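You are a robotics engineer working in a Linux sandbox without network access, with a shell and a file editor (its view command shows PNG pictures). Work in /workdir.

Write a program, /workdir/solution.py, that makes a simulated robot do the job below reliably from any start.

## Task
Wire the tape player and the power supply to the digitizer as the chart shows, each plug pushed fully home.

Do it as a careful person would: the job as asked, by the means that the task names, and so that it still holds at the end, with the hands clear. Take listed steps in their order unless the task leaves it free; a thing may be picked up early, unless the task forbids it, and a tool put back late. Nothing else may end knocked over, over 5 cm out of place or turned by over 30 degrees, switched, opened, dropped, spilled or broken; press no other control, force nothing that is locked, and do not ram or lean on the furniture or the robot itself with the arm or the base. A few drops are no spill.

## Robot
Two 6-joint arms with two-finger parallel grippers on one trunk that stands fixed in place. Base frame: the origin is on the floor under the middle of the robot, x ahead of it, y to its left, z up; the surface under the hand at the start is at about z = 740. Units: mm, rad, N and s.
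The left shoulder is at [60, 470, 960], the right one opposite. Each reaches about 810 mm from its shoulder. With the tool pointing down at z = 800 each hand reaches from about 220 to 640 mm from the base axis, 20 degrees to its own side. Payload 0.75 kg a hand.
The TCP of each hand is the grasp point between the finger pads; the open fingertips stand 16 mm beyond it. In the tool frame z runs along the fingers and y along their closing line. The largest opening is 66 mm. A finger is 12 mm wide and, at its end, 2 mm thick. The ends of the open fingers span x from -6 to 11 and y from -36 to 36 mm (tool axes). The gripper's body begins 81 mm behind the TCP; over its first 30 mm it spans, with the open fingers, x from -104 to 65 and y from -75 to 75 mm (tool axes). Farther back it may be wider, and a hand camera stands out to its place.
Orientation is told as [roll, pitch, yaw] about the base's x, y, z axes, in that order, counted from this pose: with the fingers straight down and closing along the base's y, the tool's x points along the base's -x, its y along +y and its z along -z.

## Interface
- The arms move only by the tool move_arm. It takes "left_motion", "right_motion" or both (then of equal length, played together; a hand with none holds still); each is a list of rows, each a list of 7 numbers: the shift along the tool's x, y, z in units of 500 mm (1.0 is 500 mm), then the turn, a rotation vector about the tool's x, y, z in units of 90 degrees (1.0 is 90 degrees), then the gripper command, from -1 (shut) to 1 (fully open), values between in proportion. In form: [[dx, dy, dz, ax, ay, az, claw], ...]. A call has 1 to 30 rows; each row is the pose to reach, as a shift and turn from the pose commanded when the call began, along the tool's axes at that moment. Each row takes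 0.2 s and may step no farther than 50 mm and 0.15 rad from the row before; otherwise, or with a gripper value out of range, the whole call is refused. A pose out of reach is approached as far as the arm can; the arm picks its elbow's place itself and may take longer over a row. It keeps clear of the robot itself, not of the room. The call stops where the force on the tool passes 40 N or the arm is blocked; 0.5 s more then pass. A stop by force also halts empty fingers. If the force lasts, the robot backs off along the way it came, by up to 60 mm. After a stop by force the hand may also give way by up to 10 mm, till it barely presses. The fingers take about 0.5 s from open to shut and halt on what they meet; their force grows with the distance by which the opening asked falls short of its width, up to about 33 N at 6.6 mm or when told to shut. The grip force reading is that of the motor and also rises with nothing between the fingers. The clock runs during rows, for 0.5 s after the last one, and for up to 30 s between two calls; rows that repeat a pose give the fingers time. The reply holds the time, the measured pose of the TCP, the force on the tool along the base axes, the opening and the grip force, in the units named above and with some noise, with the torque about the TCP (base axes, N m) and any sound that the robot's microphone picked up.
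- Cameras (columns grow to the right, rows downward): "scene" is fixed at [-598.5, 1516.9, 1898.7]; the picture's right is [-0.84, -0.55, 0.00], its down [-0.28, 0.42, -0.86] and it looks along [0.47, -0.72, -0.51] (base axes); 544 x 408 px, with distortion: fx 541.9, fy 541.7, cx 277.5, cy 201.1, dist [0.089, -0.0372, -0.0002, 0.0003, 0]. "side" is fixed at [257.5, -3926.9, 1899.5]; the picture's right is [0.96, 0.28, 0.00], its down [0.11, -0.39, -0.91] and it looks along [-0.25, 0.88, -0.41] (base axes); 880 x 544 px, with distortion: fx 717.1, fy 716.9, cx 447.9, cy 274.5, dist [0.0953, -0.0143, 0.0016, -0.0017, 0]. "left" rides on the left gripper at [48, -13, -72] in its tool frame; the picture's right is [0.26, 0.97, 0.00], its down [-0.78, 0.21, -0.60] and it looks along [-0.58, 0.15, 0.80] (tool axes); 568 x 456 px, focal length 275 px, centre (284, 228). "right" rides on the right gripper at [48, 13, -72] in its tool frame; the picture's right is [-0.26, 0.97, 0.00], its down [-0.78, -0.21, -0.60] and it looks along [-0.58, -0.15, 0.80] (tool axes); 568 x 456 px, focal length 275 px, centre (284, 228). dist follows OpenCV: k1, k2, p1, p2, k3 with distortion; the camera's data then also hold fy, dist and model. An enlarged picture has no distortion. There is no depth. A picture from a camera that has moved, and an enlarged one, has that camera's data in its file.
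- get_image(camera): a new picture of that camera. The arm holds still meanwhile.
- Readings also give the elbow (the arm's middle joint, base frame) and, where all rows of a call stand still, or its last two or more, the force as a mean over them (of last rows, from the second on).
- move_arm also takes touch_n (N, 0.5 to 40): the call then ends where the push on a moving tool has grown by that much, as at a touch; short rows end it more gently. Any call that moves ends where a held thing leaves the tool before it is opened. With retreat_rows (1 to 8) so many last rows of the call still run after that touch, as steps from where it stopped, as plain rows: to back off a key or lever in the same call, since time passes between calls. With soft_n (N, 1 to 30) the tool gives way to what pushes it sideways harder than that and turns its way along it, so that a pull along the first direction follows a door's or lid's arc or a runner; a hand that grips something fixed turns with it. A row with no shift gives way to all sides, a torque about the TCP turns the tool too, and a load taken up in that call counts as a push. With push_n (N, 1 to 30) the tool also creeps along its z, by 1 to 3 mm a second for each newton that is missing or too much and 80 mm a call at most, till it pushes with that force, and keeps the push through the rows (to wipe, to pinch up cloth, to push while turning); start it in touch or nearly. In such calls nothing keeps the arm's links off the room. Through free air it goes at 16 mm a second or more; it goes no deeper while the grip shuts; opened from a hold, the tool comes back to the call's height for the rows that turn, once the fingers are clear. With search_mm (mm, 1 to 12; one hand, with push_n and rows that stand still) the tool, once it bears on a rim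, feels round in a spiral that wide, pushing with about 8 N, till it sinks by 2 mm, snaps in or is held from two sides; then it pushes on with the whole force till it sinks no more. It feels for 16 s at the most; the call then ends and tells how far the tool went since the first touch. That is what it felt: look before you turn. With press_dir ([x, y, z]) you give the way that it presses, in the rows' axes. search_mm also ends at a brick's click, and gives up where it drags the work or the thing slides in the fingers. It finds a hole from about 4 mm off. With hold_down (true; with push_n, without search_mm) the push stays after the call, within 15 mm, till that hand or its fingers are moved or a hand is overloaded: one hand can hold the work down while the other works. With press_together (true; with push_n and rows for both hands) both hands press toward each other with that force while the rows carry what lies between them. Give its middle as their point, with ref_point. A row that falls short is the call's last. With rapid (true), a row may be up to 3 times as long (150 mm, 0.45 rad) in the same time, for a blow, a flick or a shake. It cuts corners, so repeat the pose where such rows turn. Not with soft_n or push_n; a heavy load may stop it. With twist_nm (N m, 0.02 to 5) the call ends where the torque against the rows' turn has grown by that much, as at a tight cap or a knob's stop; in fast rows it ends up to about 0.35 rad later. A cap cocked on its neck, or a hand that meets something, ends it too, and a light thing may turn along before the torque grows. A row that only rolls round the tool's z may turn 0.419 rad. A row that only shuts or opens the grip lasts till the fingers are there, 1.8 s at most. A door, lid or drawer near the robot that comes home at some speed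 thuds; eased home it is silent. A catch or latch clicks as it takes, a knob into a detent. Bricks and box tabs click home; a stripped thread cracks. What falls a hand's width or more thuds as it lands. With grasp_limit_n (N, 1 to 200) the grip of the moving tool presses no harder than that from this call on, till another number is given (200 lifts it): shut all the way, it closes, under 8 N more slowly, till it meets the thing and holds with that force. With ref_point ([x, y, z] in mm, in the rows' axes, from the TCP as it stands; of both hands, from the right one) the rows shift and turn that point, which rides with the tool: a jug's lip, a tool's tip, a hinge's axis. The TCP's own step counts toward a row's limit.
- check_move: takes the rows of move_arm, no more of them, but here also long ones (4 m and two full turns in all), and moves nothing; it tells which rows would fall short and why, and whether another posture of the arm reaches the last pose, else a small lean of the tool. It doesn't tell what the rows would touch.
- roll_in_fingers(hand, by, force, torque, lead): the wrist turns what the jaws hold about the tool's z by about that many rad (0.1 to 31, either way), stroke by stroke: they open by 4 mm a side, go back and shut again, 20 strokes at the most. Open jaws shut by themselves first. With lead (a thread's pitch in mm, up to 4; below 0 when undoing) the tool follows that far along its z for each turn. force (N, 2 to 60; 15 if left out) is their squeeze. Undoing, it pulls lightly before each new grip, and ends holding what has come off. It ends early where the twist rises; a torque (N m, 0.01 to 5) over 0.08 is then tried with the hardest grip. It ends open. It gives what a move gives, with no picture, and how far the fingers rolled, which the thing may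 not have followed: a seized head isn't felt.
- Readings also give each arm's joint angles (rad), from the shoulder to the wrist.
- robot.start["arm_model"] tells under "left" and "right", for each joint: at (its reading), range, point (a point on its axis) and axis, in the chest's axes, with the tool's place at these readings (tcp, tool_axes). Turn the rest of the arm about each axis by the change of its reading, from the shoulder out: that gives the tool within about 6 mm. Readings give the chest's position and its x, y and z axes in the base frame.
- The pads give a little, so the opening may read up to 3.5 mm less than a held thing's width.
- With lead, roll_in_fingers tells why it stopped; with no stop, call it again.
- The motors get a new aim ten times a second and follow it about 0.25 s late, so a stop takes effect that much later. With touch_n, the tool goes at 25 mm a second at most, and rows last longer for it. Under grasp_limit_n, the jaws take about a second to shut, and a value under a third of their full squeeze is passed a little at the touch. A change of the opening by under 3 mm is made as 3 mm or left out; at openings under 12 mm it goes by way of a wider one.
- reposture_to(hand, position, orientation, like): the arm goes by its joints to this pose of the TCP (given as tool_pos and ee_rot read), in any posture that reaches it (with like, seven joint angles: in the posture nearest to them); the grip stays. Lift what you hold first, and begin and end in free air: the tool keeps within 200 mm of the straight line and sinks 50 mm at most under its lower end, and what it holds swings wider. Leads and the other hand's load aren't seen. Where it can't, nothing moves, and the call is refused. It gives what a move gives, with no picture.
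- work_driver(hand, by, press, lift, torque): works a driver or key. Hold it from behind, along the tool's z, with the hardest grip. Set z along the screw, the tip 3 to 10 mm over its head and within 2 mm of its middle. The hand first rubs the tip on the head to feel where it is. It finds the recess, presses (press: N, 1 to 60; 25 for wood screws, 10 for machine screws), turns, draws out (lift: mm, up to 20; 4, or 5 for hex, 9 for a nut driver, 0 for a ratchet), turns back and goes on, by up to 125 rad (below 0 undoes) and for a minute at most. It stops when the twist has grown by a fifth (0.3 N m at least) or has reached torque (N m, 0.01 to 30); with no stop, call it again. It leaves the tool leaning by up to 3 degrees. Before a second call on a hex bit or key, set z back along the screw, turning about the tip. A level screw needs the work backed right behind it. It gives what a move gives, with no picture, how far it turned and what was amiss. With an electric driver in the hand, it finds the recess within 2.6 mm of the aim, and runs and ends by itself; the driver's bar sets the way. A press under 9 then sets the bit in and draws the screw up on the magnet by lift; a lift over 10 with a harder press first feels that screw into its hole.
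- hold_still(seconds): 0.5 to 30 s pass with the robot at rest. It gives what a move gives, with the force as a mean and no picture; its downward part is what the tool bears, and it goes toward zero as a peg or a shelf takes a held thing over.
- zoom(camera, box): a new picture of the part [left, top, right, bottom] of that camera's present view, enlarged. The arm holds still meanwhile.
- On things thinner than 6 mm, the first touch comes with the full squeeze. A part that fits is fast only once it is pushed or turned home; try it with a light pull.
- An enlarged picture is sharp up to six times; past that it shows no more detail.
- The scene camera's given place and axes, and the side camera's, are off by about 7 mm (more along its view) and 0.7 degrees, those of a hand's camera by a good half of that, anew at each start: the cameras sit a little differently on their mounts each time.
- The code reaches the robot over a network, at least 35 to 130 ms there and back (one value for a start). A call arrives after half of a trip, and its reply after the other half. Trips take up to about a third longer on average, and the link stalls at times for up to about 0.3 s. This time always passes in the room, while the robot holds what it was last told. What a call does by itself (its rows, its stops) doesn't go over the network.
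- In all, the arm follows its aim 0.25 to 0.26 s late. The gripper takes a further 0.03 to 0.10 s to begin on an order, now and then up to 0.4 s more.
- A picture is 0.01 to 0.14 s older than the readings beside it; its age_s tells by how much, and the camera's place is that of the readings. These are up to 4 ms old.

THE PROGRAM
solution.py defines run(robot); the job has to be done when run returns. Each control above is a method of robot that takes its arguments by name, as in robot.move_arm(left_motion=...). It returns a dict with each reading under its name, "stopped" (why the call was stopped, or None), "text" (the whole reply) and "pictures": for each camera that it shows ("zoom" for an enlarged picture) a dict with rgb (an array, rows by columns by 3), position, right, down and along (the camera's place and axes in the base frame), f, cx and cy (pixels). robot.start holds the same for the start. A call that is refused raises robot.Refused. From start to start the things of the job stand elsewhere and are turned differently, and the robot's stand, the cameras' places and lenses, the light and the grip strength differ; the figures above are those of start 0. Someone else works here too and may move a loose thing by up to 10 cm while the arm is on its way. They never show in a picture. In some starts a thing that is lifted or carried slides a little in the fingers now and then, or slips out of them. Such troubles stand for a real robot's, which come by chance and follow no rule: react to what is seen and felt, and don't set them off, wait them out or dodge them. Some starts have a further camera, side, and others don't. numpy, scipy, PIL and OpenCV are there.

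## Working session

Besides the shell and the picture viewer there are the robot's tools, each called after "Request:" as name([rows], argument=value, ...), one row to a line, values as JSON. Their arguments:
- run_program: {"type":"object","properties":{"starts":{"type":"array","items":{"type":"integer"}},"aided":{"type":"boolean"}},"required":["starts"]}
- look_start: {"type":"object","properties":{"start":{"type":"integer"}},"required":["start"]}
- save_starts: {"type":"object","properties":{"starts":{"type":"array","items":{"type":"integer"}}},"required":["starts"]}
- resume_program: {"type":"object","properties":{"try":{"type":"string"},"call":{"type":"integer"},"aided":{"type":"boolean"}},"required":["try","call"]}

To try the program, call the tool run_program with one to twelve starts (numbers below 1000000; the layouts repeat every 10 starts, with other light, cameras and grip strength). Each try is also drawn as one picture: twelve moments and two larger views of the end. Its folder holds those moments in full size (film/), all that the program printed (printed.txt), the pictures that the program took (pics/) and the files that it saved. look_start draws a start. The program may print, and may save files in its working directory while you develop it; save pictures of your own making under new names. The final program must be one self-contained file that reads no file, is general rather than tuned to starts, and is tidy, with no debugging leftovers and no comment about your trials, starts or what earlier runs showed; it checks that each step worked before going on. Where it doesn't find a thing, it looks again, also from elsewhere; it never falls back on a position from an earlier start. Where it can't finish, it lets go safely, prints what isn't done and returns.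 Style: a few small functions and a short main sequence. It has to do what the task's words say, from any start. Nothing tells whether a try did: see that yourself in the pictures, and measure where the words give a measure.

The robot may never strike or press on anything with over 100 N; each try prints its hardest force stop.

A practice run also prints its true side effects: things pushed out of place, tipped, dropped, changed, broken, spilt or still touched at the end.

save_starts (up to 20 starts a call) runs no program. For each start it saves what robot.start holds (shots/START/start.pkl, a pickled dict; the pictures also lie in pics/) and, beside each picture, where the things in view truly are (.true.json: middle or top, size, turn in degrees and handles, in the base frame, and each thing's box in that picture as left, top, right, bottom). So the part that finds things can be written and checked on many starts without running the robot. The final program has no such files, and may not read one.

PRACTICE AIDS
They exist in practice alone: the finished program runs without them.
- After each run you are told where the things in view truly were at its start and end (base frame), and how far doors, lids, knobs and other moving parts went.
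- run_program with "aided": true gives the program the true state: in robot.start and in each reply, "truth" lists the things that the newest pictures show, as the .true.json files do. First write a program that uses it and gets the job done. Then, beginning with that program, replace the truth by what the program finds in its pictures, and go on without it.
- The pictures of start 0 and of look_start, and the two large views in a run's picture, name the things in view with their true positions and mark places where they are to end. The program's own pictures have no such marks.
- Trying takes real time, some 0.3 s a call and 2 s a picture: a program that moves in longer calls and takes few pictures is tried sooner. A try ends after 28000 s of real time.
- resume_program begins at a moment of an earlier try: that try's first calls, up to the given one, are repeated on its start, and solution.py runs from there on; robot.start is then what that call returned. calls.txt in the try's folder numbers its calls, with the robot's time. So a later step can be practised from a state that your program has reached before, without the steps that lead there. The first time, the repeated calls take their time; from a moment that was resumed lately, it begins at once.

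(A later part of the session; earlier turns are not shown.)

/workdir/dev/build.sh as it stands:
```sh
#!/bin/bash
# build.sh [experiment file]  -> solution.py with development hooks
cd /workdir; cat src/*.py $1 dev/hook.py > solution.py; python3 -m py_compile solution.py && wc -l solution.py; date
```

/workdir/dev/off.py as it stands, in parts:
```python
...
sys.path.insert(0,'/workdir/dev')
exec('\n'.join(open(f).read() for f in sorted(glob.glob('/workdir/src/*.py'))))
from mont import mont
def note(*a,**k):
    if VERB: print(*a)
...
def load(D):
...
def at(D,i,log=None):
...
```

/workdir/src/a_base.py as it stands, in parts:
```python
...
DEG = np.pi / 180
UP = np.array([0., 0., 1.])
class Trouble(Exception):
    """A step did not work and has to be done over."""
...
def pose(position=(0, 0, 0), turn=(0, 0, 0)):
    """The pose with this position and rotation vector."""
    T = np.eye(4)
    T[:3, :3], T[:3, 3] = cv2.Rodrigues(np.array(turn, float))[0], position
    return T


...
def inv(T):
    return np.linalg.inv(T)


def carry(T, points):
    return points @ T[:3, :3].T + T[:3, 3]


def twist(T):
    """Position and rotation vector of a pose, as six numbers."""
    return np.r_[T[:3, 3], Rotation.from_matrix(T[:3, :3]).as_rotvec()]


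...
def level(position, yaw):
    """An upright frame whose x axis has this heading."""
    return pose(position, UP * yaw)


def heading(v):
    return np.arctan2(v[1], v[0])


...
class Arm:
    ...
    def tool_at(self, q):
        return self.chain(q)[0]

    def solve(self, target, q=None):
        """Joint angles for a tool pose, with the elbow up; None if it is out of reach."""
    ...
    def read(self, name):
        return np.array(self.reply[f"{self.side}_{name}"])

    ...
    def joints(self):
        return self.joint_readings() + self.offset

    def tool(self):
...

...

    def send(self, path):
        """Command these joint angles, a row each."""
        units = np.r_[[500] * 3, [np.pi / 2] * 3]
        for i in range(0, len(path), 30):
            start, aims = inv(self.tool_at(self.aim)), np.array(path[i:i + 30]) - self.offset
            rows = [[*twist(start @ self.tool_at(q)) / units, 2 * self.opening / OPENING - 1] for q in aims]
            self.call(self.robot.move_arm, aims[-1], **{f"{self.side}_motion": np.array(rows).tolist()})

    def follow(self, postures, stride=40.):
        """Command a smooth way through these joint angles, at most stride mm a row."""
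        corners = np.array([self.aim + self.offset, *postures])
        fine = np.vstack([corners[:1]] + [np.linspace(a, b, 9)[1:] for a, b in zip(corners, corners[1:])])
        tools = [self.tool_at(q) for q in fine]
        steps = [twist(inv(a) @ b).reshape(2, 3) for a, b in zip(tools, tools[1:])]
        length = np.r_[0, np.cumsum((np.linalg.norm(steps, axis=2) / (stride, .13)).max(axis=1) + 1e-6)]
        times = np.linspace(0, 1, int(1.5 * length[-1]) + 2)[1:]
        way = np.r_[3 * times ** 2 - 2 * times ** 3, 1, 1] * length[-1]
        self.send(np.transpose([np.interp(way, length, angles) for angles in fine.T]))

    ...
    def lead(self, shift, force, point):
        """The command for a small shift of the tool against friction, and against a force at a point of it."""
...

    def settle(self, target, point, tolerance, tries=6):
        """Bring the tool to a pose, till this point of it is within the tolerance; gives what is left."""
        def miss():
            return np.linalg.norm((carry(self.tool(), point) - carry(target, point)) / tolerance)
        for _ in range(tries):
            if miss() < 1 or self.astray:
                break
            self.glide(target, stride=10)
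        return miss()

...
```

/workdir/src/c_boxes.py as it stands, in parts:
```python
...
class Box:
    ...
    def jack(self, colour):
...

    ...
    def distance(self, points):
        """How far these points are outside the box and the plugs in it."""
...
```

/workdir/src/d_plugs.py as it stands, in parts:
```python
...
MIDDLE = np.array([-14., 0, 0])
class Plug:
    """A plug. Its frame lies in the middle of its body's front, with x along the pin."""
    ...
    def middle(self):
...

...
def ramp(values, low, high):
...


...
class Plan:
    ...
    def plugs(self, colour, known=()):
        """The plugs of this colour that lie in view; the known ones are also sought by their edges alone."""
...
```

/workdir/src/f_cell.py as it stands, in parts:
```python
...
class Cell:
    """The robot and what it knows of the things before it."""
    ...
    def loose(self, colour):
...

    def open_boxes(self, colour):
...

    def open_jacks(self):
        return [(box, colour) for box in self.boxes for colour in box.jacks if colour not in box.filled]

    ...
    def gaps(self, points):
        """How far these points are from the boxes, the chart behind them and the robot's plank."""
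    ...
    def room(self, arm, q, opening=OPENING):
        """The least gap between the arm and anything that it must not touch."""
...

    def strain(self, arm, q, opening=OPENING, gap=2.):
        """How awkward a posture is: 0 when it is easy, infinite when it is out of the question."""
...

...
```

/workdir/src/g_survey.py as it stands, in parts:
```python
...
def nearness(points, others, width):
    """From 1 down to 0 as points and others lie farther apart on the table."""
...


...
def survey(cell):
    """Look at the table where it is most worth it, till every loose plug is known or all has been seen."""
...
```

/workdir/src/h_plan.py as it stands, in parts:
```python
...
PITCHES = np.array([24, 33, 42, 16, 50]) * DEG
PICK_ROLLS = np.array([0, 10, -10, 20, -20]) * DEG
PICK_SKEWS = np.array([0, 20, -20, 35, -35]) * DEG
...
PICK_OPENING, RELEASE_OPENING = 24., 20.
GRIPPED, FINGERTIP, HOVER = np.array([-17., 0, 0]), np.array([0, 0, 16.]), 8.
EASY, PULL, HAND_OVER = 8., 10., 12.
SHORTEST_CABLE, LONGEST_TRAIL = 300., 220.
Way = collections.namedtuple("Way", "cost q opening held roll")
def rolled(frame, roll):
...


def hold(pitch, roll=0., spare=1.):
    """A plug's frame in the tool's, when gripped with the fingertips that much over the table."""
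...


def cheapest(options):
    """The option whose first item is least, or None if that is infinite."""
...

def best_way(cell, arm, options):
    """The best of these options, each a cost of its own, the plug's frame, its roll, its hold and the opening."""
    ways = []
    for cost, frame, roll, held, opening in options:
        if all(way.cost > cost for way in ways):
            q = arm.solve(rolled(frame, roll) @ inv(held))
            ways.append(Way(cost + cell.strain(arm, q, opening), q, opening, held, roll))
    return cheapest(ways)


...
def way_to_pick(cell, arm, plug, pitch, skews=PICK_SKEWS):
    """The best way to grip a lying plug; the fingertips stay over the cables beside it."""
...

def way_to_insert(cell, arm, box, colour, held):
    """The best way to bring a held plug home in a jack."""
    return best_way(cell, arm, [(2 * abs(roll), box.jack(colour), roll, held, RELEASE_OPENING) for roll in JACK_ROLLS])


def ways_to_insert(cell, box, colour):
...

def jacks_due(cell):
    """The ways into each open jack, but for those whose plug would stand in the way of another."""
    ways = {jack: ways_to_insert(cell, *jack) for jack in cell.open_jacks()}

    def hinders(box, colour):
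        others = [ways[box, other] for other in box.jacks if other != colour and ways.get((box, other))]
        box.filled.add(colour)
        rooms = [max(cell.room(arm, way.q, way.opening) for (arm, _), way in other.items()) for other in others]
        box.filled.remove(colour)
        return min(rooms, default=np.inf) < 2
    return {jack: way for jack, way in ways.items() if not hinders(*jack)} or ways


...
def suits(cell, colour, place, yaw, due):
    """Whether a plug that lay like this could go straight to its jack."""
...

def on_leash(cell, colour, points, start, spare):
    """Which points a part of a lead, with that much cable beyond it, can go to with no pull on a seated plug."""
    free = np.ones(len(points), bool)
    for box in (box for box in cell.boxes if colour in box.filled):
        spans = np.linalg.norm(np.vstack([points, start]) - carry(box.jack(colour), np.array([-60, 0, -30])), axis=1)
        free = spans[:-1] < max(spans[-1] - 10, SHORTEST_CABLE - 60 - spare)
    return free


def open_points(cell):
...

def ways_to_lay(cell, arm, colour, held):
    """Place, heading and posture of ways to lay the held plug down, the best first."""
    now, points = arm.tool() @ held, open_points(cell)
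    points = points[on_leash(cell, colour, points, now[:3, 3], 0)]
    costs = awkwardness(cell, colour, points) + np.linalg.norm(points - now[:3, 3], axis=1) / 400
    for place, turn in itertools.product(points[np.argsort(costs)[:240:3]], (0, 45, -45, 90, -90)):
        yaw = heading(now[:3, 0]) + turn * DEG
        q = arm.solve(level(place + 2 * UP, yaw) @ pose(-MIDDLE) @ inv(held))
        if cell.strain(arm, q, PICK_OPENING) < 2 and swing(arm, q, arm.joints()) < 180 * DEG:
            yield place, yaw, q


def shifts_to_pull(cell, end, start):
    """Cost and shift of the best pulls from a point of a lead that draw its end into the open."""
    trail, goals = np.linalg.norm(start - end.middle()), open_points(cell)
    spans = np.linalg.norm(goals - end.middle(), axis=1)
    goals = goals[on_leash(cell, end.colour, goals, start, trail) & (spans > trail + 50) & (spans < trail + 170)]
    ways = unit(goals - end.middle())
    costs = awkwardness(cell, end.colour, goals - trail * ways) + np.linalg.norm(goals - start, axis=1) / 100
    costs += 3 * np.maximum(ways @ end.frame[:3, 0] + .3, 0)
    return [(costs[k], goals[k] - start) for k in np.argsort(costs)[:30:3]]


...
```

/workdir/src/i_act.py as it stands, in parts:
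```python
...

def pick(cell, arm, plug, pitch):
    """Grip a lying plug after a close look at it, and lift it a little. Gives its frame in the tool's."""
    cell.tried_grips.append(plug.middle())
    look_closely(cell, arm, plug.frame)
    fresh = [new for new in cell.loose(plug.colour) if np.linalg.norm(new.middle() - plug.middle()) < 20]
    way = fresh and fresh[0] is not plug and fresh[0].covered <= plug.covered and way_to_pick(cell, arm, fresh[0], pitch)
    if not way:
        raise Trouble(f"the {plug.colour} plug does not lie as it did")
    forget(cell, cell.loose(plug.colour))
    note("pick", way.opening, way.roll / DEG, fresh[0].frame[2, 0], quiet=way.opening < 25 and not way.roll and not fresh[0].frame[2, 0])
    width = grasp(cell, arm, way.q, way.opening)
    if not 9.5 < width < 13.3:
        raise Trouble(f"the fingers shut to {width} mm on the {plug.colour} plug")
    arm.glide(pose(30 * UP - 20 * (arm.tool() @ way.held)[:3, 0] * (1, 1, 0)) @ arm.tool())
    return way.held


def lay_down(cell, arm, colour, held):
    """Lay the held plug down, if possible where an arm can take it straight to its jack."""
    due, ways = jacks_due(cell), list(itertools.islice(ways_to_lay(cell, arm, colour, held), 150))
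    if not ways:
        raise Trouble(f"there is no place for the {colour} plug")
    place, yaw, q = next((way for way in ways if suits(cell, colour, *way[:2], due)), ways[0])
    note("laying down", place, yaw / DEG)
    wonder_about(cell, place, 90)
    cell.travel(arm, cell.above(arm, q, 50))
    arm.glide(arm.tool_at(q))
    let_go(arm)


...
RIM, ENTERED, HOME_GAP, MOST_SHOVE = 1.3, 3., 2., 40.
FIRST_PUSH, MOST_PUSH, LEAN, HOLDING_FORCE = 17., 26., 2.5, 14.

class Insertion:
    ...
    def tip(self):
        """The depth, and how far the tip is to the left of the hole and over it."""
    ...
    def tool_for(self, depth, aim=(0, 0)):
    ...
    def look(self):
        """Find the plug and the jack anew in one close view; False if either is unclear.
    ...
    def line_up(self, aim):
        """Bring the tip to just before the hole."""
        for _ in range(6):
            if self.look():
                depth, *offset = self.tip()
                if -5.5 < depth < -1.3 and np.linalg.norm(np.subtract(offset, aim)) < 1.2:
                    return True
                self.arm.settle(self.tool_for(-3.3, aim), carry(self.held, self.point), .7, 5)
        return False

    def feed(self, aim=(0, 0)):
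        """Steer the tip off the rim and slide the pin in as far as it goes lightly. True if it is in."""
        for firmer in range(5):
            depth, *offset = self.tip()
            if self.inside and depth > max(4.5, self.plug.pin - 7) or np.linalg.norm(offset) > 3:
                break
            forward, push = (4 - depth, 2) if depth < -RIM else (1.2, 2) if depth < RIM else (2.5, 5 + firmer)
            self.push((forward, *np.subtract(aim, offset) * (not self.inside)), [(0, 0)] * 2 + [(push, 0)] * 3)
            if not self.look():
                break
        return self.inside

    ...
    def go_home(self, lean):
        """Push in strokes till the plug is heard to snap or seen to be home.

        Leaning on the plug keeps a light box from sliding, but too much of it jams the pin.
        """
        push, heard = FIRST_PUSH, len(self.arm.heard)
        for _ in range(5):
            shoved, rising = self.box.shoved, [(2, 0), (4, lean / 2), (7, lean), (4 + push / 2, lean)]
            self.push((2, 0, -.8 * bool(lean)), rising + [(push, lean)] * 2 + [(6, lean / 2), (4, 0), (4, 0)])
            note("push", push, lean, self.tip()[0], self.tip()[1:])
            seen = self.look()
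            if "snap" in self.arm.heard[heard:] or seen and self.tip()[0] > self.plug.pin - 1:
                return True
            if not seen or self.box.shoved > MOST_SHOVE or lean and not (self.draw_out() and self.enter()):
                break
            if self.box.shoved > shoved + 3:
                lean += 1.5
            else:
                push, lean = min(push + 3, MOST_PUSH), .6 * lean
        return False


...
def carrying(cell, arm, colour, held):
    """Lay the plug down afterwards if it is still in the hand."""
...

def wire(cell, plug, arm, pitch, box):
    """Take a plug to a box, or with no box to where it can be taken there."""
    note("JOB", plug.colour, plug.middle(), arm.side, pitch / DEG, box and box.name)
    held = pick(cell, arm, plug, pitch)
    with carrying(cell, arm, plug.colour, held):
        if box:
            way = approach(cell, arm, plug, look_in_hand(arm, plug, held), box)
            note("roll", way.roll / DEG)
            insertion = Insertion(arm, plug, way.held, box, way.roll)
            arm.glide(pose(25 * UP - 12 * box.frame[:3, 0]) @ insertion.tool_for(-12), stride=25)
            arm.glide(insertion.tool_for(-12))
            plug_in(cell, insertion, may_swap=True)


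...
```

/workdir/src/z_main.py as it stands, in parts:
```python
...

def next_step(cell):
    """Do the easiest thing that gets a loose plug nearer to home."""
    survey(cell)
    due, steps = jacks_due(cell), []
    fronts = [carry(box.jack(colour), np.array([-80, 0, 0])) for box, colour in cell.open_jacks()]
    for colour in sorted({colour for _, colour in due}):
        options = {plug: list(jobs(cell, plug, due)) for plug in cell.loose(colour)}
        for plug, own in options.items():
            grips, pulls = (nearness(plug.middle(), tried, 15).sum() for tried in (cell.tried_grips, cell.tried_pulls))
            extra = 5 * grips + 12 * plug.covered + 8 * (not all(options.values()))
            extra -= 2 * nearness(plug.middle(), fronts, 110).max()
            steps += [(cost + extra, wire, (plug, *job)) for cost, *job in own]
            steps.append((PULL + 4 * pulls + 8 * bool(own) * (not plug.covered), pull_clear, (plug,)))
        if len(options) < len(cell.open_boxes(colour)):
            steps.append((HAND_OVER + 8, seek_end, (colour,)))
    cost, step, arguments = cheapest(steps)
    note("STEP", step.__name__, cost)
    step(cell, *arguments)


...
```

```bash
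cd /workdir; cp -r src tmp/src_033; python3 - <<'E'
import re
def sub(f,a,b,n=1):
    s=open(f).read(); assert s.count(a)>=1,(f,a); assert n!=1 or s.count(a)==1,(f,a,s.count(a)); open(f,'w').write(s.replace(a,b))
A,F,G,H,I,Z=['src/'+x for x in('a_base.py','f_cell.py','g_survey.py','h_plan.py','i_act.py','z_main.py')]
sub(A,'''        """Command these joint angles, a row each."""
        units = np.r_[[500] * 3, [np.pi / 2] * 3]
        for i in range(0, len(path), 30):
''','''        """Command these joint angles, a row each, or more where the step is too long for one."""
        units = np.r_[[500] * 3, [np.pi / 2] * 3]
        path = [q for a, b in zip([self.aim + self.offset, *path], path)
                for q in np.linspace(a, b, int(self.rows_between(a, b, 43)) + 2)[1:]]
        for i in range(0, len(path), 30):
''')
sub(A,'''    def send(self, path):
''','''    def rows_between(self, a, b, stride):
        """The step between two near postures, as a share of what one row may take."""
        step = twist(inv(self.tool_at(a)) @ self.tool_at(b)).reshape(2, 3)
        return max(np.linalg.norm(step, axis=1) / (stride, .135))

    def send(self, path):
''')
sub(A,'''        tools = [self.tool_at(q) for q in fine]
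        steps = [twist(inv(a) @ b).reshape(2, 3) for a, b in zip(tools, tools[1:])]
        length = np.r_[0, np.cumsum((np.linalg.norm(steps, axis=2) / (stride, .13)).max(axis=1) + 1e-6)]
''','''        length = np.cumsum([0] + [self.rows_between(a, b, stride) + 1e-6 for a, b in zip(fine, fine[1:])])
''')
sub(A,'''    def settle(self, target, point, tolerance, tries=6):
        """Bring the tool to a pose, till this point of it is within the tolerance; gives what is left."""
        def miss():
            return np.linalg.norm((carry(self.tool(), point) - carry(target, point)) / tolerance)''',
'''    def settle(self, target, points, tolerance, tries=6):
        """Bring the tool to a pose, till these points of it are within the tolerance; gives what is left."""
        def miss():
            return np.linalg.norm((carry(self.tool(), points) - carry(target, points)) / tolerance, axis=-1).max()''')
sub(F,'''    def open_jacks(self):
''','''    def next_box(self, colour):
        """Where a lead goes next: to the digitizer first, for the finished leads will hang over those ends."""
        return min(self.open_boxes(colour), key=lambda box: box is not self.digitizer)

    def open_jacks(self):
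''')
s=open(H).read()
a,b=s.index('def jacks_due'),s.index('def on_leash')
s=s[:a]+'''def colours_due(cell):
    """The ways into the jacks whose turn it is, by colour; a plug that would be in another's way waits."""
    jacks = [(box, colour) for box, colour in cell.open_jacks() if box is cell.digitizer] or cell.open_jacks()
    ways = {colour: ways_to_insert(cell, box, colour) for box, colour in jacks}

    def hinders(box, colour):
        others = [ways[other] for other in box.jacks if other != colour and ways.get(other)]
        box.filled.add(colour)
        rooms = [max(cell.room(arm, way.q, way.opening) for (arm, _), way in other.items()) for other in others]
        box.filled.remove(colour)
        return min(rooms, default=np.inf) < 2
    return {colour: ways[colour] for box, colour in jacks if not hinders(box, colour)} or ways


def swing(arm, a, b):
    """How far the hand turns about the vertical between two postures."""
    return abs((b - a)[[0, 5]] @ arm.axes[[0, 5], 2])


def span(cell, colour):
    """From the jack that a lead goes to next to its other one."""
    box = cell.next_box(colour)
    other = next(other for other in cell.boxes if colour in other.jacks and other is not box)
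    return (other.jack(colour) - box.jack(colour))[:3, 3]


def is_far_end(cell, plug):
    """Whether the lead would cross itself with this plug in the jack that it goes to next."""
    return any((plug.middle() - end.middle()) @ span(cell, plug.colour) > 0 for end in cell.loose(plug.colour))


def jobs(cell, plug, ways, skews=PICK_SKEWS):
    """Each way to grip a plug: cost, arm, pitch, and whether it can then go into its jack by one of these ways."""
    for arm, pitch in itertools.product(cell.arms, PITCHES):
        pick, way = way_to_pick(cell, arm, plug, pitch, skews), ways.get((arm, pitch))
        if not pick:
            continue
        cost = .6 * pick.cost + 3 * abs(pitch - PITCHES[0]) + 2 * plug.crowded
        yield cost + HAND_OVER, arm, pitch, False
        if way and swing(arm, pick.q, way.q) < 220 * DEG:
            extra = way.cost - min(other.cost for other in ways.values())
            yield cost + extra + swing(arm, pick.q, way.q) / 2, arm, pitch, True


def effort(cell, colour, place, yaw, ways):
    """What it would cost to take a plug that lay like this to its jack."""
    plug = Plug(colour, level(place, yaw) @ pose(-MIDDLE))
    return min((cost for cost, *_ in jobs(cell, plug, ways, [0])), default=np.inf)


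def awkwardness(cell, colour, points):
    """How badly these places suit a loose plug: it should lie free, well on the table and near its jack."""
    front = carry(cell.next_box(colour).jack(colour), np.array([-150, 0, 0]))
    out = np.min([box.distance(points) for box in cell.boxes], axis=0)
    return (3 * nearness(points, cell.places, 30) @ cell.clutter - 3 * nearness(points, front, 250)[:, 0]
            + 5 * (1 - ramp(cell.gaps(points + 40 * UP), 30, 100)) + 20 * ramp(out, 170, 220))


'''+s[b:]
a,b=s.index('def ways_to_lay'),s.index('def shifts_to_pull')
s=s[:a]+'''def ways_to_lay(cell, arm, colour, held, takers):
    """Place, heading and posture of ways to lay the held plug down for one of these arms, the best first."""
    now, points = arm.tool() @ held, open_points(cell)
    points = points[on_leash(cell, colour, points, now[:3, 3], 0)]
    reaches = cdist(points, [taker.shoulder for taker in takers or cell.arms]).min(axis=1)
    costs = awkwardness(cell, colour, points) + np.linalg.norm(points - now[:3, 3], axis=1) / 400
    costs += 8 * ramp(reaches, 580, 740)
    for place, turn in itertools.product(points[np.argsort(costs)[:240:3]], (0, 45, -45, 90, -90, 135, -135)):
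        yaw = heading(now[:3, 0]) + turn * DEG
        q = arm.solve(level(place + 2 * UP, yaw) @ pose(-MIDDLE) @ inv(held))
        if cell.strain(arm, q, PICK_OPENING) < 2 and swing(arm, q, arm.joints()) < 180 * DEG:
            yield place, yaw, q


def way_to_lay(cell, arm, colour, held):
    """The place and posture to lay the held plug down so that it is easy to take to its jack."""
    ways, options = ways_to_insert(cell, cell.next_box(colour), colour), []
    for place, yaw, q in itertools.islice(ways_to_lay(cell, arm, colour, held, {taker for taker, _ in ways}), 120):
        options.append((min(effort(cell, colour, place, yaw, ways), 99) + len(options) / 30, place, q))
        if cheapest(options)[0] < 4 + len(options) / 10:
            break
    if not options:
        raise Trouble(f"there is no place for the {colour} plug")
    return cheapest(options)[1:]


'''+s[b:]
s=s.replace('EASY, PULL, HAND_OVER = 8., 10., 12.','PULL, HAND_OVER = 10., 12.')
open(H,'w').write(s)
sub(I,'''    due, ways = jacks_due(cell), list(itertools.islice(ways_to_lay(cell, arm, colour, held), 150))
    if not ways:
        raise Trouble(f"there is no place for the {colour} plug")
    place, yaw, q = next((way for way in ways if suits(cell, colour, *way[:2], due)), ways[0])
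    note("laying down", place, yaw / DEG)
''','''    place, q = way_to_lay(cell, arm, colour, held)
    note("laying down", place, heading((arm.tool_at(q) @ held)[:3, 0]) / DEG)
''')
sub(I,'FIRST_PUSH, MOST_PUSH, LEAN, HOLDING_FORCE = 17., 26., 2.5, 14.','LEANING_PUSH, FIRM_PUSH, MOST_PUSH, LEAN, HOLDING_FORCE = 17., 20., 27., 2.5, 21.')
sub(I,'''        """Bring the tip to just before the hole."""
        for _ in range(6):
            if self.look():
                depth, *offset = self.tip()
                if -5.5 < depth < -1.3 and np.linalg.norm(np.subtract(offset, aim)) < 1.2:
                    return True
                self.arm.settle(self.tool_for(-3.3, aim), carry(self.held, self.point), .7, 5)
        return False
''','''        """Bring the tip to just before the hole, with the plug along the jack's axis."""
        for attempt in range(7):
            if self.look():
                depth, *offset = self.tip()
                askew = np.linalg.norm((inv(self.jack) @ self.arm.tool() @ self.held)[1:3, 0]) / DEG
                if -5.5 < depth < -1.3 and np.linalg.norm(np.subtract(offset, aim)) < 1.2 and askew < 1 + attempt / 3:
                    return True
                self.arm.settle(self.tool_for(-3.3, aim), carry(self.held, self.point * [[1], [-2]]), .7, 4)
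        return False
''')
sub(I,'''            forward, push = (4 - depth, 2) if depth < -RIM else (1.2, 2) if depth < RIM else (2.5, 5 + firmer)
''','''            forward, push = (4 - depth, 2) if depth < -RIM else (1.2, 2 + firmer) if depth < RIM else (2.5, 5 + firmer)
''')
sub(I,'''        push, heard = FIRST_PUSH, len(self.arm.heard)
''','''        push, heard = LEANING_PUSH if lean else FIRM_PUSH, len(self.arm.heard)
''')
sub(I,'''            if self.box.shoved > shoved + 3:
                lean += 1.5
''','''            if self.box.shoved > shoved + 3:
                lean = min(lean + 1.5, 3.5)
''')
sub(I,'''def wire(cell, plug, arm, pitch, box):
    """Take a plug to a box, or with no box to where it can be taken there."""
    note("JOB", plug.colour, plug.middle(), arm.side, pitch / DEG, box and box.name)
    held = pick(cell, arm, plug, pitch)
    with carrying(cell, arm, plug.colour, held):
        if box:
''','''def wire(cell, plug, arm, pitch, direct):
    """Take a plug directly to its jack, or else to a place from which it can go there."""
    note("JOB", plug.colour, plug.middle(), arm.side, pitch / DEG, direct and cell.next_box(plug.colour).name)
    box, held = cell.next_box(plug.colour), pick(cell, arm, plug, pitch)
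    with carrying(cell, arm, plug.colour, held):
        if direct:
''')
sub(Z,'''    """Do the easiest thing that gets a loose plug nearer to home."""
    survey(cell)
    due, steps = jacks_due(cell), []
    fronts = [carry(box.jack(colour), np.array([-80, 0, 0])) for box, colour in cell.open_jacks()]
    for colour in sorted({colour for _, colour in due}):
        options = {plug: list(jobs(cell, plug, due)) for plug in cell.loose(colour)}
        for plug, own in options.items():
            grips, pulls = (nearness(plug.middle(), tried, 15).sum() for tried in (cell.tried_grips, cell.tried_pulls))
            extra = 5 * grips + 12 * plug.covered + 8 * (not all(options.values()))
            extra -= 2 * nearness(plug.middle(), fronts, 110).max()
            steps += [(cost + extra, wire, (plug, *job)) for cost, *job in own]
            steps.append((PULL + 4 * pulls + 8 * bool(own) * (not plug.covered), pull_clear, (plug,)))
        if len(options) < len(cell.open_boxes(colour)):
            steps.append((HAND_OVER + 8, seek_end, (colour,)))
    cost, step, arguments = cheapest(steps)
    note("STEP", step.__name__, cost)
    step(cell, *arguments)
''','''    """Do the easiest thing that gets a loose plug nearer to home."""
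    survey(cell)
    cost, step, arguments = cheapest(step for due in colours_due(cell).items() for step in steps_for(cell, *due))
    note("STEP", step.__name__, cost)
    step(cell, *arguments)
''')
sub(Z,'''def next_step(cell):
''','''def steps_for(cell, colour, ways):
    """Cost, function and arguments of what can be done for a lead. Inner leads and plugs before jacks go first."""
    fronts = [carry(box.jack(other), np.array([-80, 0, 0])) for box, other in cell.open_jacks()]
    missing = len(cell.loose(colour)) < len(cell.open_boxes(colour))
    for plug in cell.loose(colour):
        own = list(jobs(cell, plug, ways))
        grips, pulls = (nearness(plug.middle(), tried, 15).sum() for tried in (cell.tried_grips, cell.tried_pulls))
        rank = np.linalg.norm(span(cell, colour)) / 70 - 2 * nearness(plug.middle(), fronts, 110).max()
        rank += 14 * is_far_end(cell, plug) + 6 * missing
        for cost, *job in own:
            yield rank + cost + 5 * grips + 12 * plug.covered, wire, (plug, *job)
        yield rank + PULL + 4 * pulls + 8 * bool(own) * (not plug.covered), pull_clear, (plug,)
    if missing:
        yield HAND_OVER + 10, seek_end, (colour,)


def next_step(cell):
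''')
E
grep -n "jacks_due\|suits\|EASY\|crosses\|FIRST_PUSH" src/*.py
cat > tmp/t19.py <<'E'
exec(open('/workdir/dev/off.py').read())
D='/workdir/runs/033_start8'; log=pickle.load(open(D+'/log.pkl','rb'))
for i,colour,side,pitch in((631,'red',0,24),(215,'white',1,24),(288,'white',1,24)):
    cell,_=at(D,i,log); arm=cell.arms[side]; t=time.time()
    place,q=way_to_lay(cell,arm,colour,hold(pitch*DEG)); yaw=heading((arm.tool_at(q)@hold(pitch*DEG))[:3,0])
    print(i,place,yaw/DEG,effort(cell,colour,place,yaw,ways_to_insert(cell,cell.next_box(colour),colour)),time.time()-t)
L=pickle.load(open('/workdir/tmp/layouts.pkl','rb'))
log=pickle.load(open('/workdir/runs/008_start0/log.pkl','rb'))
for s,T in L.items():
    cell=Cell(types.SimpleNamespace(start=log[0][2])); t0=time.time()
    for b in cell.boxes:
        t=[t for t in T if t['name']==b.name][0]; b.frame=level((*t['centre'][:2],740),(t['yaw']+90)*DEG)@pose((-b.depth/2,0,0))
    for t in T:
        if t['name'].endswith('plug'):
            c=t['name'].split()[0]; F=level(t['centre'],t['yaw']*DEG); lead=[u for u in T if u['name']==c+' lead'][0]; d=F[:3,1]*np.sign(F[:3,1]@(np.array(t['centre'])-lead['centre']))
            cell.plugs.append(Plug(c,level((*t['centre'][:2],746.5),heading(d))@pose((12,0,0))))
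    out=''
    while cell.open_jacks():
        cost,step,args=cheapest(st for due in colours_due(cell).items() for st in steps_for(cell,*due))
        p=args[0]; box=cell.next_box(p.colour)
        out+=f' {p.colour[0]}{box.name[0]}{"*"*int(is_far_end(cell,p))}:'+(args[1].side[0]+('' if args[3] else 'H') if step is wire else 'PULL')+f'{cost:.0f}'
        box.filled.add(p.colour); cell.plugs.remove(p)
    print(s,out,round(time.time()-t0),flush=True)
E
python3 tmp/t19.py
```

```text
631 [413.89 -68.96 745.26] -25.23924571537644 0.825090176239014 0.12241935729980469
215 [ 355.56 -147.76  745.26] 136.88005348525218 2.5609680391088068 0.09699630737304688
288 [ 394.44 -128.06  745.26] 109.66490832008773 1.9061178694467367 0.11181855201721191
0  yd:l2 bd:r3 wd:r3 rd:r4 bp:r2 yt:l4 wt:l4 rt:l5 2
1  bd:r1 yd:r2 wd:r3 rd:r5 bp:r1 rt:l4 wt:l4 yt:PULL11 3
2  rd:r4 wd:l6 yd:l9 bd:PULL11 yt:l3 wt:l4 bp:r6 rt:l7 3
3  yd:l3 bd:l5 wd:l5 rd:l6 bp:r1 wt:l4 yt:l6 rt:l7 2
4  yd:l4 rd:r4 wd:l6 bd:r7 wt:l5 yt:l5 rt:l7 bp:rH13 3
5  yd:l5 wd:l6 rd:l8 bd:PULL11 wt:l4 rt:l6 yt:l7 bp:rH14 2
6  yd:r2 rd:r4 wd:r5 bd:r7 bp:r1 yt:l2 wt:l5 rt:l5 2
7  bd:r2 wd:r4 yd:l4 rd:r6 bp:r1 yt:l4 wt:l4 rt:l5 3
8  bd:r2 yd:r5 rd:r6 wd:rH16 yt:r4 bp:rH13 rt:lH18 wt:lH16 2
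9  bd:r2 yd:l2 wd:r3 rd:r5 bp:r2 wt:l3 yt:l4 rt:l5 2
```

```bash
cd /workdir; cat > dev/ed.py <<'E'
def sub(f,a,b):
    s=open(f).read(); assert s.count(a)==1,(f,a,s.count(a)); open(f,'w').write(s.replace(a,b))
def cut(f,a,b,new):
    s=open(f).read(); i=s.index(a); j=s.index(b,i) if b else len(s); open(f,'w').write(s[:i]+new+s[j:])
A,B,C,D_,F,G,H,I,Z=['/workdir/src/'+x+'.py' for x in('a_base','b_vision','c_boxes','d_plugs','f_cell','g_survey','h_plan','i_act','z_main')]
E
python3 - <<'E'
exec(open('dev/ed.py').read())
cut(H,'def best_way','def way_to_insert','''def swing(arm, a, b):
    """The cost of the hand's turn about the vertical between two postures; a long turn would loop a lead."""
    turn = 0 if a is None or b is None else abs((b - a)[[0, 5]] @ arm.axes[[0, 5], 2])
    return turn if turn < 210 * DEG else np.inf


def best_way(cell, arm, options, goal=None):
    """The best of these options, each a cost of its own, the plug's frame, its roll, its hold and the opening."""
    ways = []
    for cost, frame, roll, held, opening in options:
        if all(way.cost > cost for way in ways):
            q = arm.solve(rolled(frame, roll) @ inv(held))
            ways.append(Way(cost + cell.strain(arm, q, opening) + swing(arm, q, goal), q, opening, held, roll))
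    return cheapest(ways)


def way_to_grip(cell, arm, place, pitch, spare, rolls, skews, goal=None):
    """The best way to grip what lies along the x axis of a frame, at its origin. A skew grip turns it."""
    return best_way(cell, arm, [(6 * (abs(roll) + abs(skew)), place @ pose(turn=UP * skew) @ pose(-GRIPPED), roll,
                                 hold(pitch, roll, spare), PICK_OPENING + 22 * abs(np.tan(skew)))
                                for skew in skews for roll in rolls], goal)


def way_to_pick(cell, arm, plug, pitch, goal, skews=PICK_SKEWS):
    """The best way to grip a lying plug and go on to a goal posture; the fingertips stay over the cables beside it."""
    spare, rolls = (4., [0]) if plug.crowded else (1., PICK_ROLLS)
    return way_to_grip(cell, arm, plug.frame @ pose(GRIPPED), pitch, spare, rolls, skews, goal)


''')
cut(H,'''def swing(arm, a, b):
    """How far''','def span','')
cut(H,'def jobs','def effort','''def jobs(cell, plug, ways, skews=PICK_SKEWS):
    """Each way to grip a plug: cost, arm, pitch, and the posture at the jack if it can go there by one of these ways."""
    for arm, pitch in itertools.product(cell.arms, PITCHES):
        options, way = [(HAND_OVER, None)], ways.get((arm, pitch))
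        options += [(way.cost - cheapest(ways.values()).cost, way.q)] if way else []
        for cost, goal in options:
            pick = way_to_pick(cell, arm, plug, pitch, goal, skews)
            if not pick:
                break
            yield cost + .6 * pick.cost + 3 * abs(pitch - PITCHES[0]) + 2 * plug.crowded, arm, pitch, goal


''')
sub(H,'swing(arm, q, arm.joints()) < 180 * DEG','swing(arm, q, arm.joints()) < np.pi')
sub(I,'def pick(cell, arm, plug, pitch):','def pick(cell, arm, plug, pitch, goal):')
sub(I,'''    way = fresh and fresh[0] is not plug and fresh[0].covered <= plug.covered and way_to_pick(cell, arm, fresh[0], pitch)
''','''    same = fresh and fresh[0] is not plug and fresh[0].covered <= plug.covered
    way = same and way_to_pick(cell, arm, fresh[0], pitch, goal)
''')
sub(I,'''def wire(cell, plug, arm, pitch, direct):
    """Take a plug directly to its jack, or else to a place from which it can go there."""
    note("JOB", plug.colour, plug.middle(), arm.side, pitch / DEG, direct and cell.next_box(plug.colour).name)
    box, held = cell.next_box(plug.colour), pick(cell, arm, plug, pitch)
    with carrying(cell, arm, plug.colour, held):
        if direct:
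''','''def wire(cell, plug, arm, pitch, goal):
    """Take a plug to its jack or, with no goal, to a place from which it can go there."""
    note("JOB", plug.colour, plug.middle(), arm.side, pitch / DEG, goal is not None and cell.next_box(plug.colour).name)
    box, held = cell.next_box(plug.colour), pick(cell, arm, plug, pitch, goal)
    with carrying(cell, arm, plug.colour, held):
        if goal is not None:
''')
E
sed -i "s/('' if args\[3\] else 'H')/('' if args[3] is not None else 'H')/" tmp/t19.py; python3 tmp/t19.py; dev/build.sh
```

```text
631 [413.89 -68.96 745.26] -25.23924571537644 0.906332407391089 0.1293644905090332
215 [ 355.56 -147.76  745.26] 136.88005348525218 3.4949361284376024 0.20234322547912598
288 [ 394.44 -128.06  745.26] 109.66490832008773 2.2630735877125097 0.235975980758667
0  yd:l2 wd:r3 bd:r3 rd:r4 bp:r2 wt:l4 yt:l4 rt:l6 5
1  bd:r1 yd:r2 wd:r3 rd:r5 bp:r1 rt:l4 wt:l4 yt:PULL11 5
2  yd:r3 rd:r4 wd:l6 bd:PULL11 yt:l3 bp:r3 wt:l4 rt:l8 6
3  yd:l3 bd:l5 rd:r6 wd:l6 bp:r1 wt:l5 yt:l6 rt:l7 5
4  yd:l4 rd:r5 wd:r6 bd:r7 yt:l5 wt:l6 bp:r6 rt:l7 6
5  yd:l5 rd:r6 wd:l6 bd:PULL11 bp:r4 wt:l5 rt:l6 yt:l7 5
6  yd:r2 rd:r5 wd:r5 bd:r7 bp:r1 yt:l3 wt:l6 rt:l6 4
7  bd:r2 wd:r4 yd:l4 rd:r6 bp:r1 wt:l4 yt:l4 rt:l5 4
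8  bd:r2 wd:r5 yd:r5 rd:r6 bp:r2 yt:r5 rt:lH18 wt:lH16 4
9  bd:r2 yd:l2 wd:r3 rd:r5 bp:r2 wt:l3 yt:l4 rt:l5 4
1870 solution.py
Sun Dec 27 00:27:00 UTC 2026
```

```bash
cd /workdir; python3 - <<'E'
exec(open('dev/ed.py').read())
cut(Z,'def steps_for','def next_step','''def steps_for(cell, colour, ways):
    """Cost, function and arguments of what can be done for a lead. It had better wait if it would bury a plug."""
    front = carry(cell.next_box(colour).jack(colour), np.array([-90, 0, 0]))
    others = [plug.middle() for plug in cell.plugs if plug.colour != colour]
    buried = nearness(others, np.linspace(front, front + span(cell, colour), 8), 80).max(axis=1).sum()
    missing = len(cell.loose(colour)) < len(cell.open_boxes(colour))
    delay = np.linalg.norm(span(cell, colour)) / 70 + buried * (2 if cell.next_box(colour) is cell.digitizer else 12)
    for plug in cell.loose(colour):
        own, rank = list(jobs(cell, plug, ways)), delay + 6 * missing + 14 * is_far_end(cell, plug)
        grips, pulls = (nearness(plug.middle(), tried, 15).sum() for tried in (cell.tried_grips, cell.tried_pulls))
        for cost, *job in own:
            yield rank + cost + 5 * grips + 12 * plug.covered, wire, (plug, *job)
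        yield rank + PULL + 4 * pulls + 8 * bool(own) * (not plug.covered), pull_clear, (plug,)
    if missing:
        yield delay + 22, seek_end, (colour,)


''')
E
python3 tmp/t19.py | tail -10; dev/build.sh
```

```text
0  yd:l6 wd:r6 bd:r6 rd:r6 bp:r4 wt:l4 yt:l5 rt:l6 5
1  yd:r6 bd:r4 wd:r7 rd:r7 bp:r3 yt:l9 rt:l6 wt:l4 4
2  yd:r5 rd:r9 wd:l9 bd:PULL12 yt:l5 wt:l5 bp:r5 rt:l8 6
3  yd:l4 wd:l6 bd:l6 rd:r7 bp:r3 wt:l5 yt:l6 rt:l7 4
4  yd:l7 rd:r8 wd:r8 bd:r9 yt:l6 wt:l6 bp:r7 rt:l7 6
5  yd:l7 wd:l8 rd:r8 bd:PULL12 bp:r5 wt:l5 rt:l7 yt:l7 5
6  yd:r5 wd:r8 rd:r9 bd:r9 bp:r3 yt:l4 wt:l6 rt:l6 4
7  bd:r5 wd:r6 yd:l6 rd:r7 bp:r3 wt:l4 yt:l4 rt:l6 4
8  bd:r6 yd:r6 wd:r7 rd:r8 bp:r4 yt:r6 rt:lH18 wt:lH16 4
9  yd:l6 bd:r6 wd:r5 rd:r7 bp:r4 wt:l5 yt:l4 rt:l5 4
1871 solution.py
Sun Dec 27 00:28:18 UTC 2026
```

```bash
cd /workdir; sed -i 's|np.linalg.norm(span(cell, colour)) / 70|np.linalg.norm(span(cell, colour)) / 35|' src/z_main.py; python3 tmp/t19.py | tail -10; dev/build.sh
```

```text
0  yd:l8 bd:r8 wd:r8 rd:r10 bp:r6 yt:l7 wt:l8 rt:l10 5
1  bd:r8 yd:r6 wd:r10 rd:r12 bp:r4 yt:l11 rt:l11 wt:l8 5
2  yd:r7 wd:l13 rd:r13 bd:PULL14 yt:l7 bp:r7 wt:l8 rt:l12 7
3  yd:l6 bd:l8 wd:l9 rd:r12 bp:r4 yt:l8 wt:l9 rt:l12 5
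4  yd:l9 wd:r12 bd:r12 rd:r11 yt:l8 bp:r9 wt:l9 rt:l12 6
5  yd:l9 wd:l11 rd:r13 bd:PULL14 bp:r7 wt:l8 yt:l9 rt:l11 6
6  yd:r7 wd:r11 bd:r13 rd:r12 bp:r4 yt:l6 wt:l9 rt:l10 5
7  bd:r7 yd:l8 wd:r8 rd:r12 bp:r5 yt:l6 wt:l8 rt:l10 4
8  bd:r7 yd:r8 wd:r10 rd:r13 bp:r6 yt:r9 rt:lH23 wt:lH19 4
9  yd:l8 bd:r8 wd:r8 rd:r11 bp:r6 yt:l8 wt:l8 rt:l10 4
1871 solution.py
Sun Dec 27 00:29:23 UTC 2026
```

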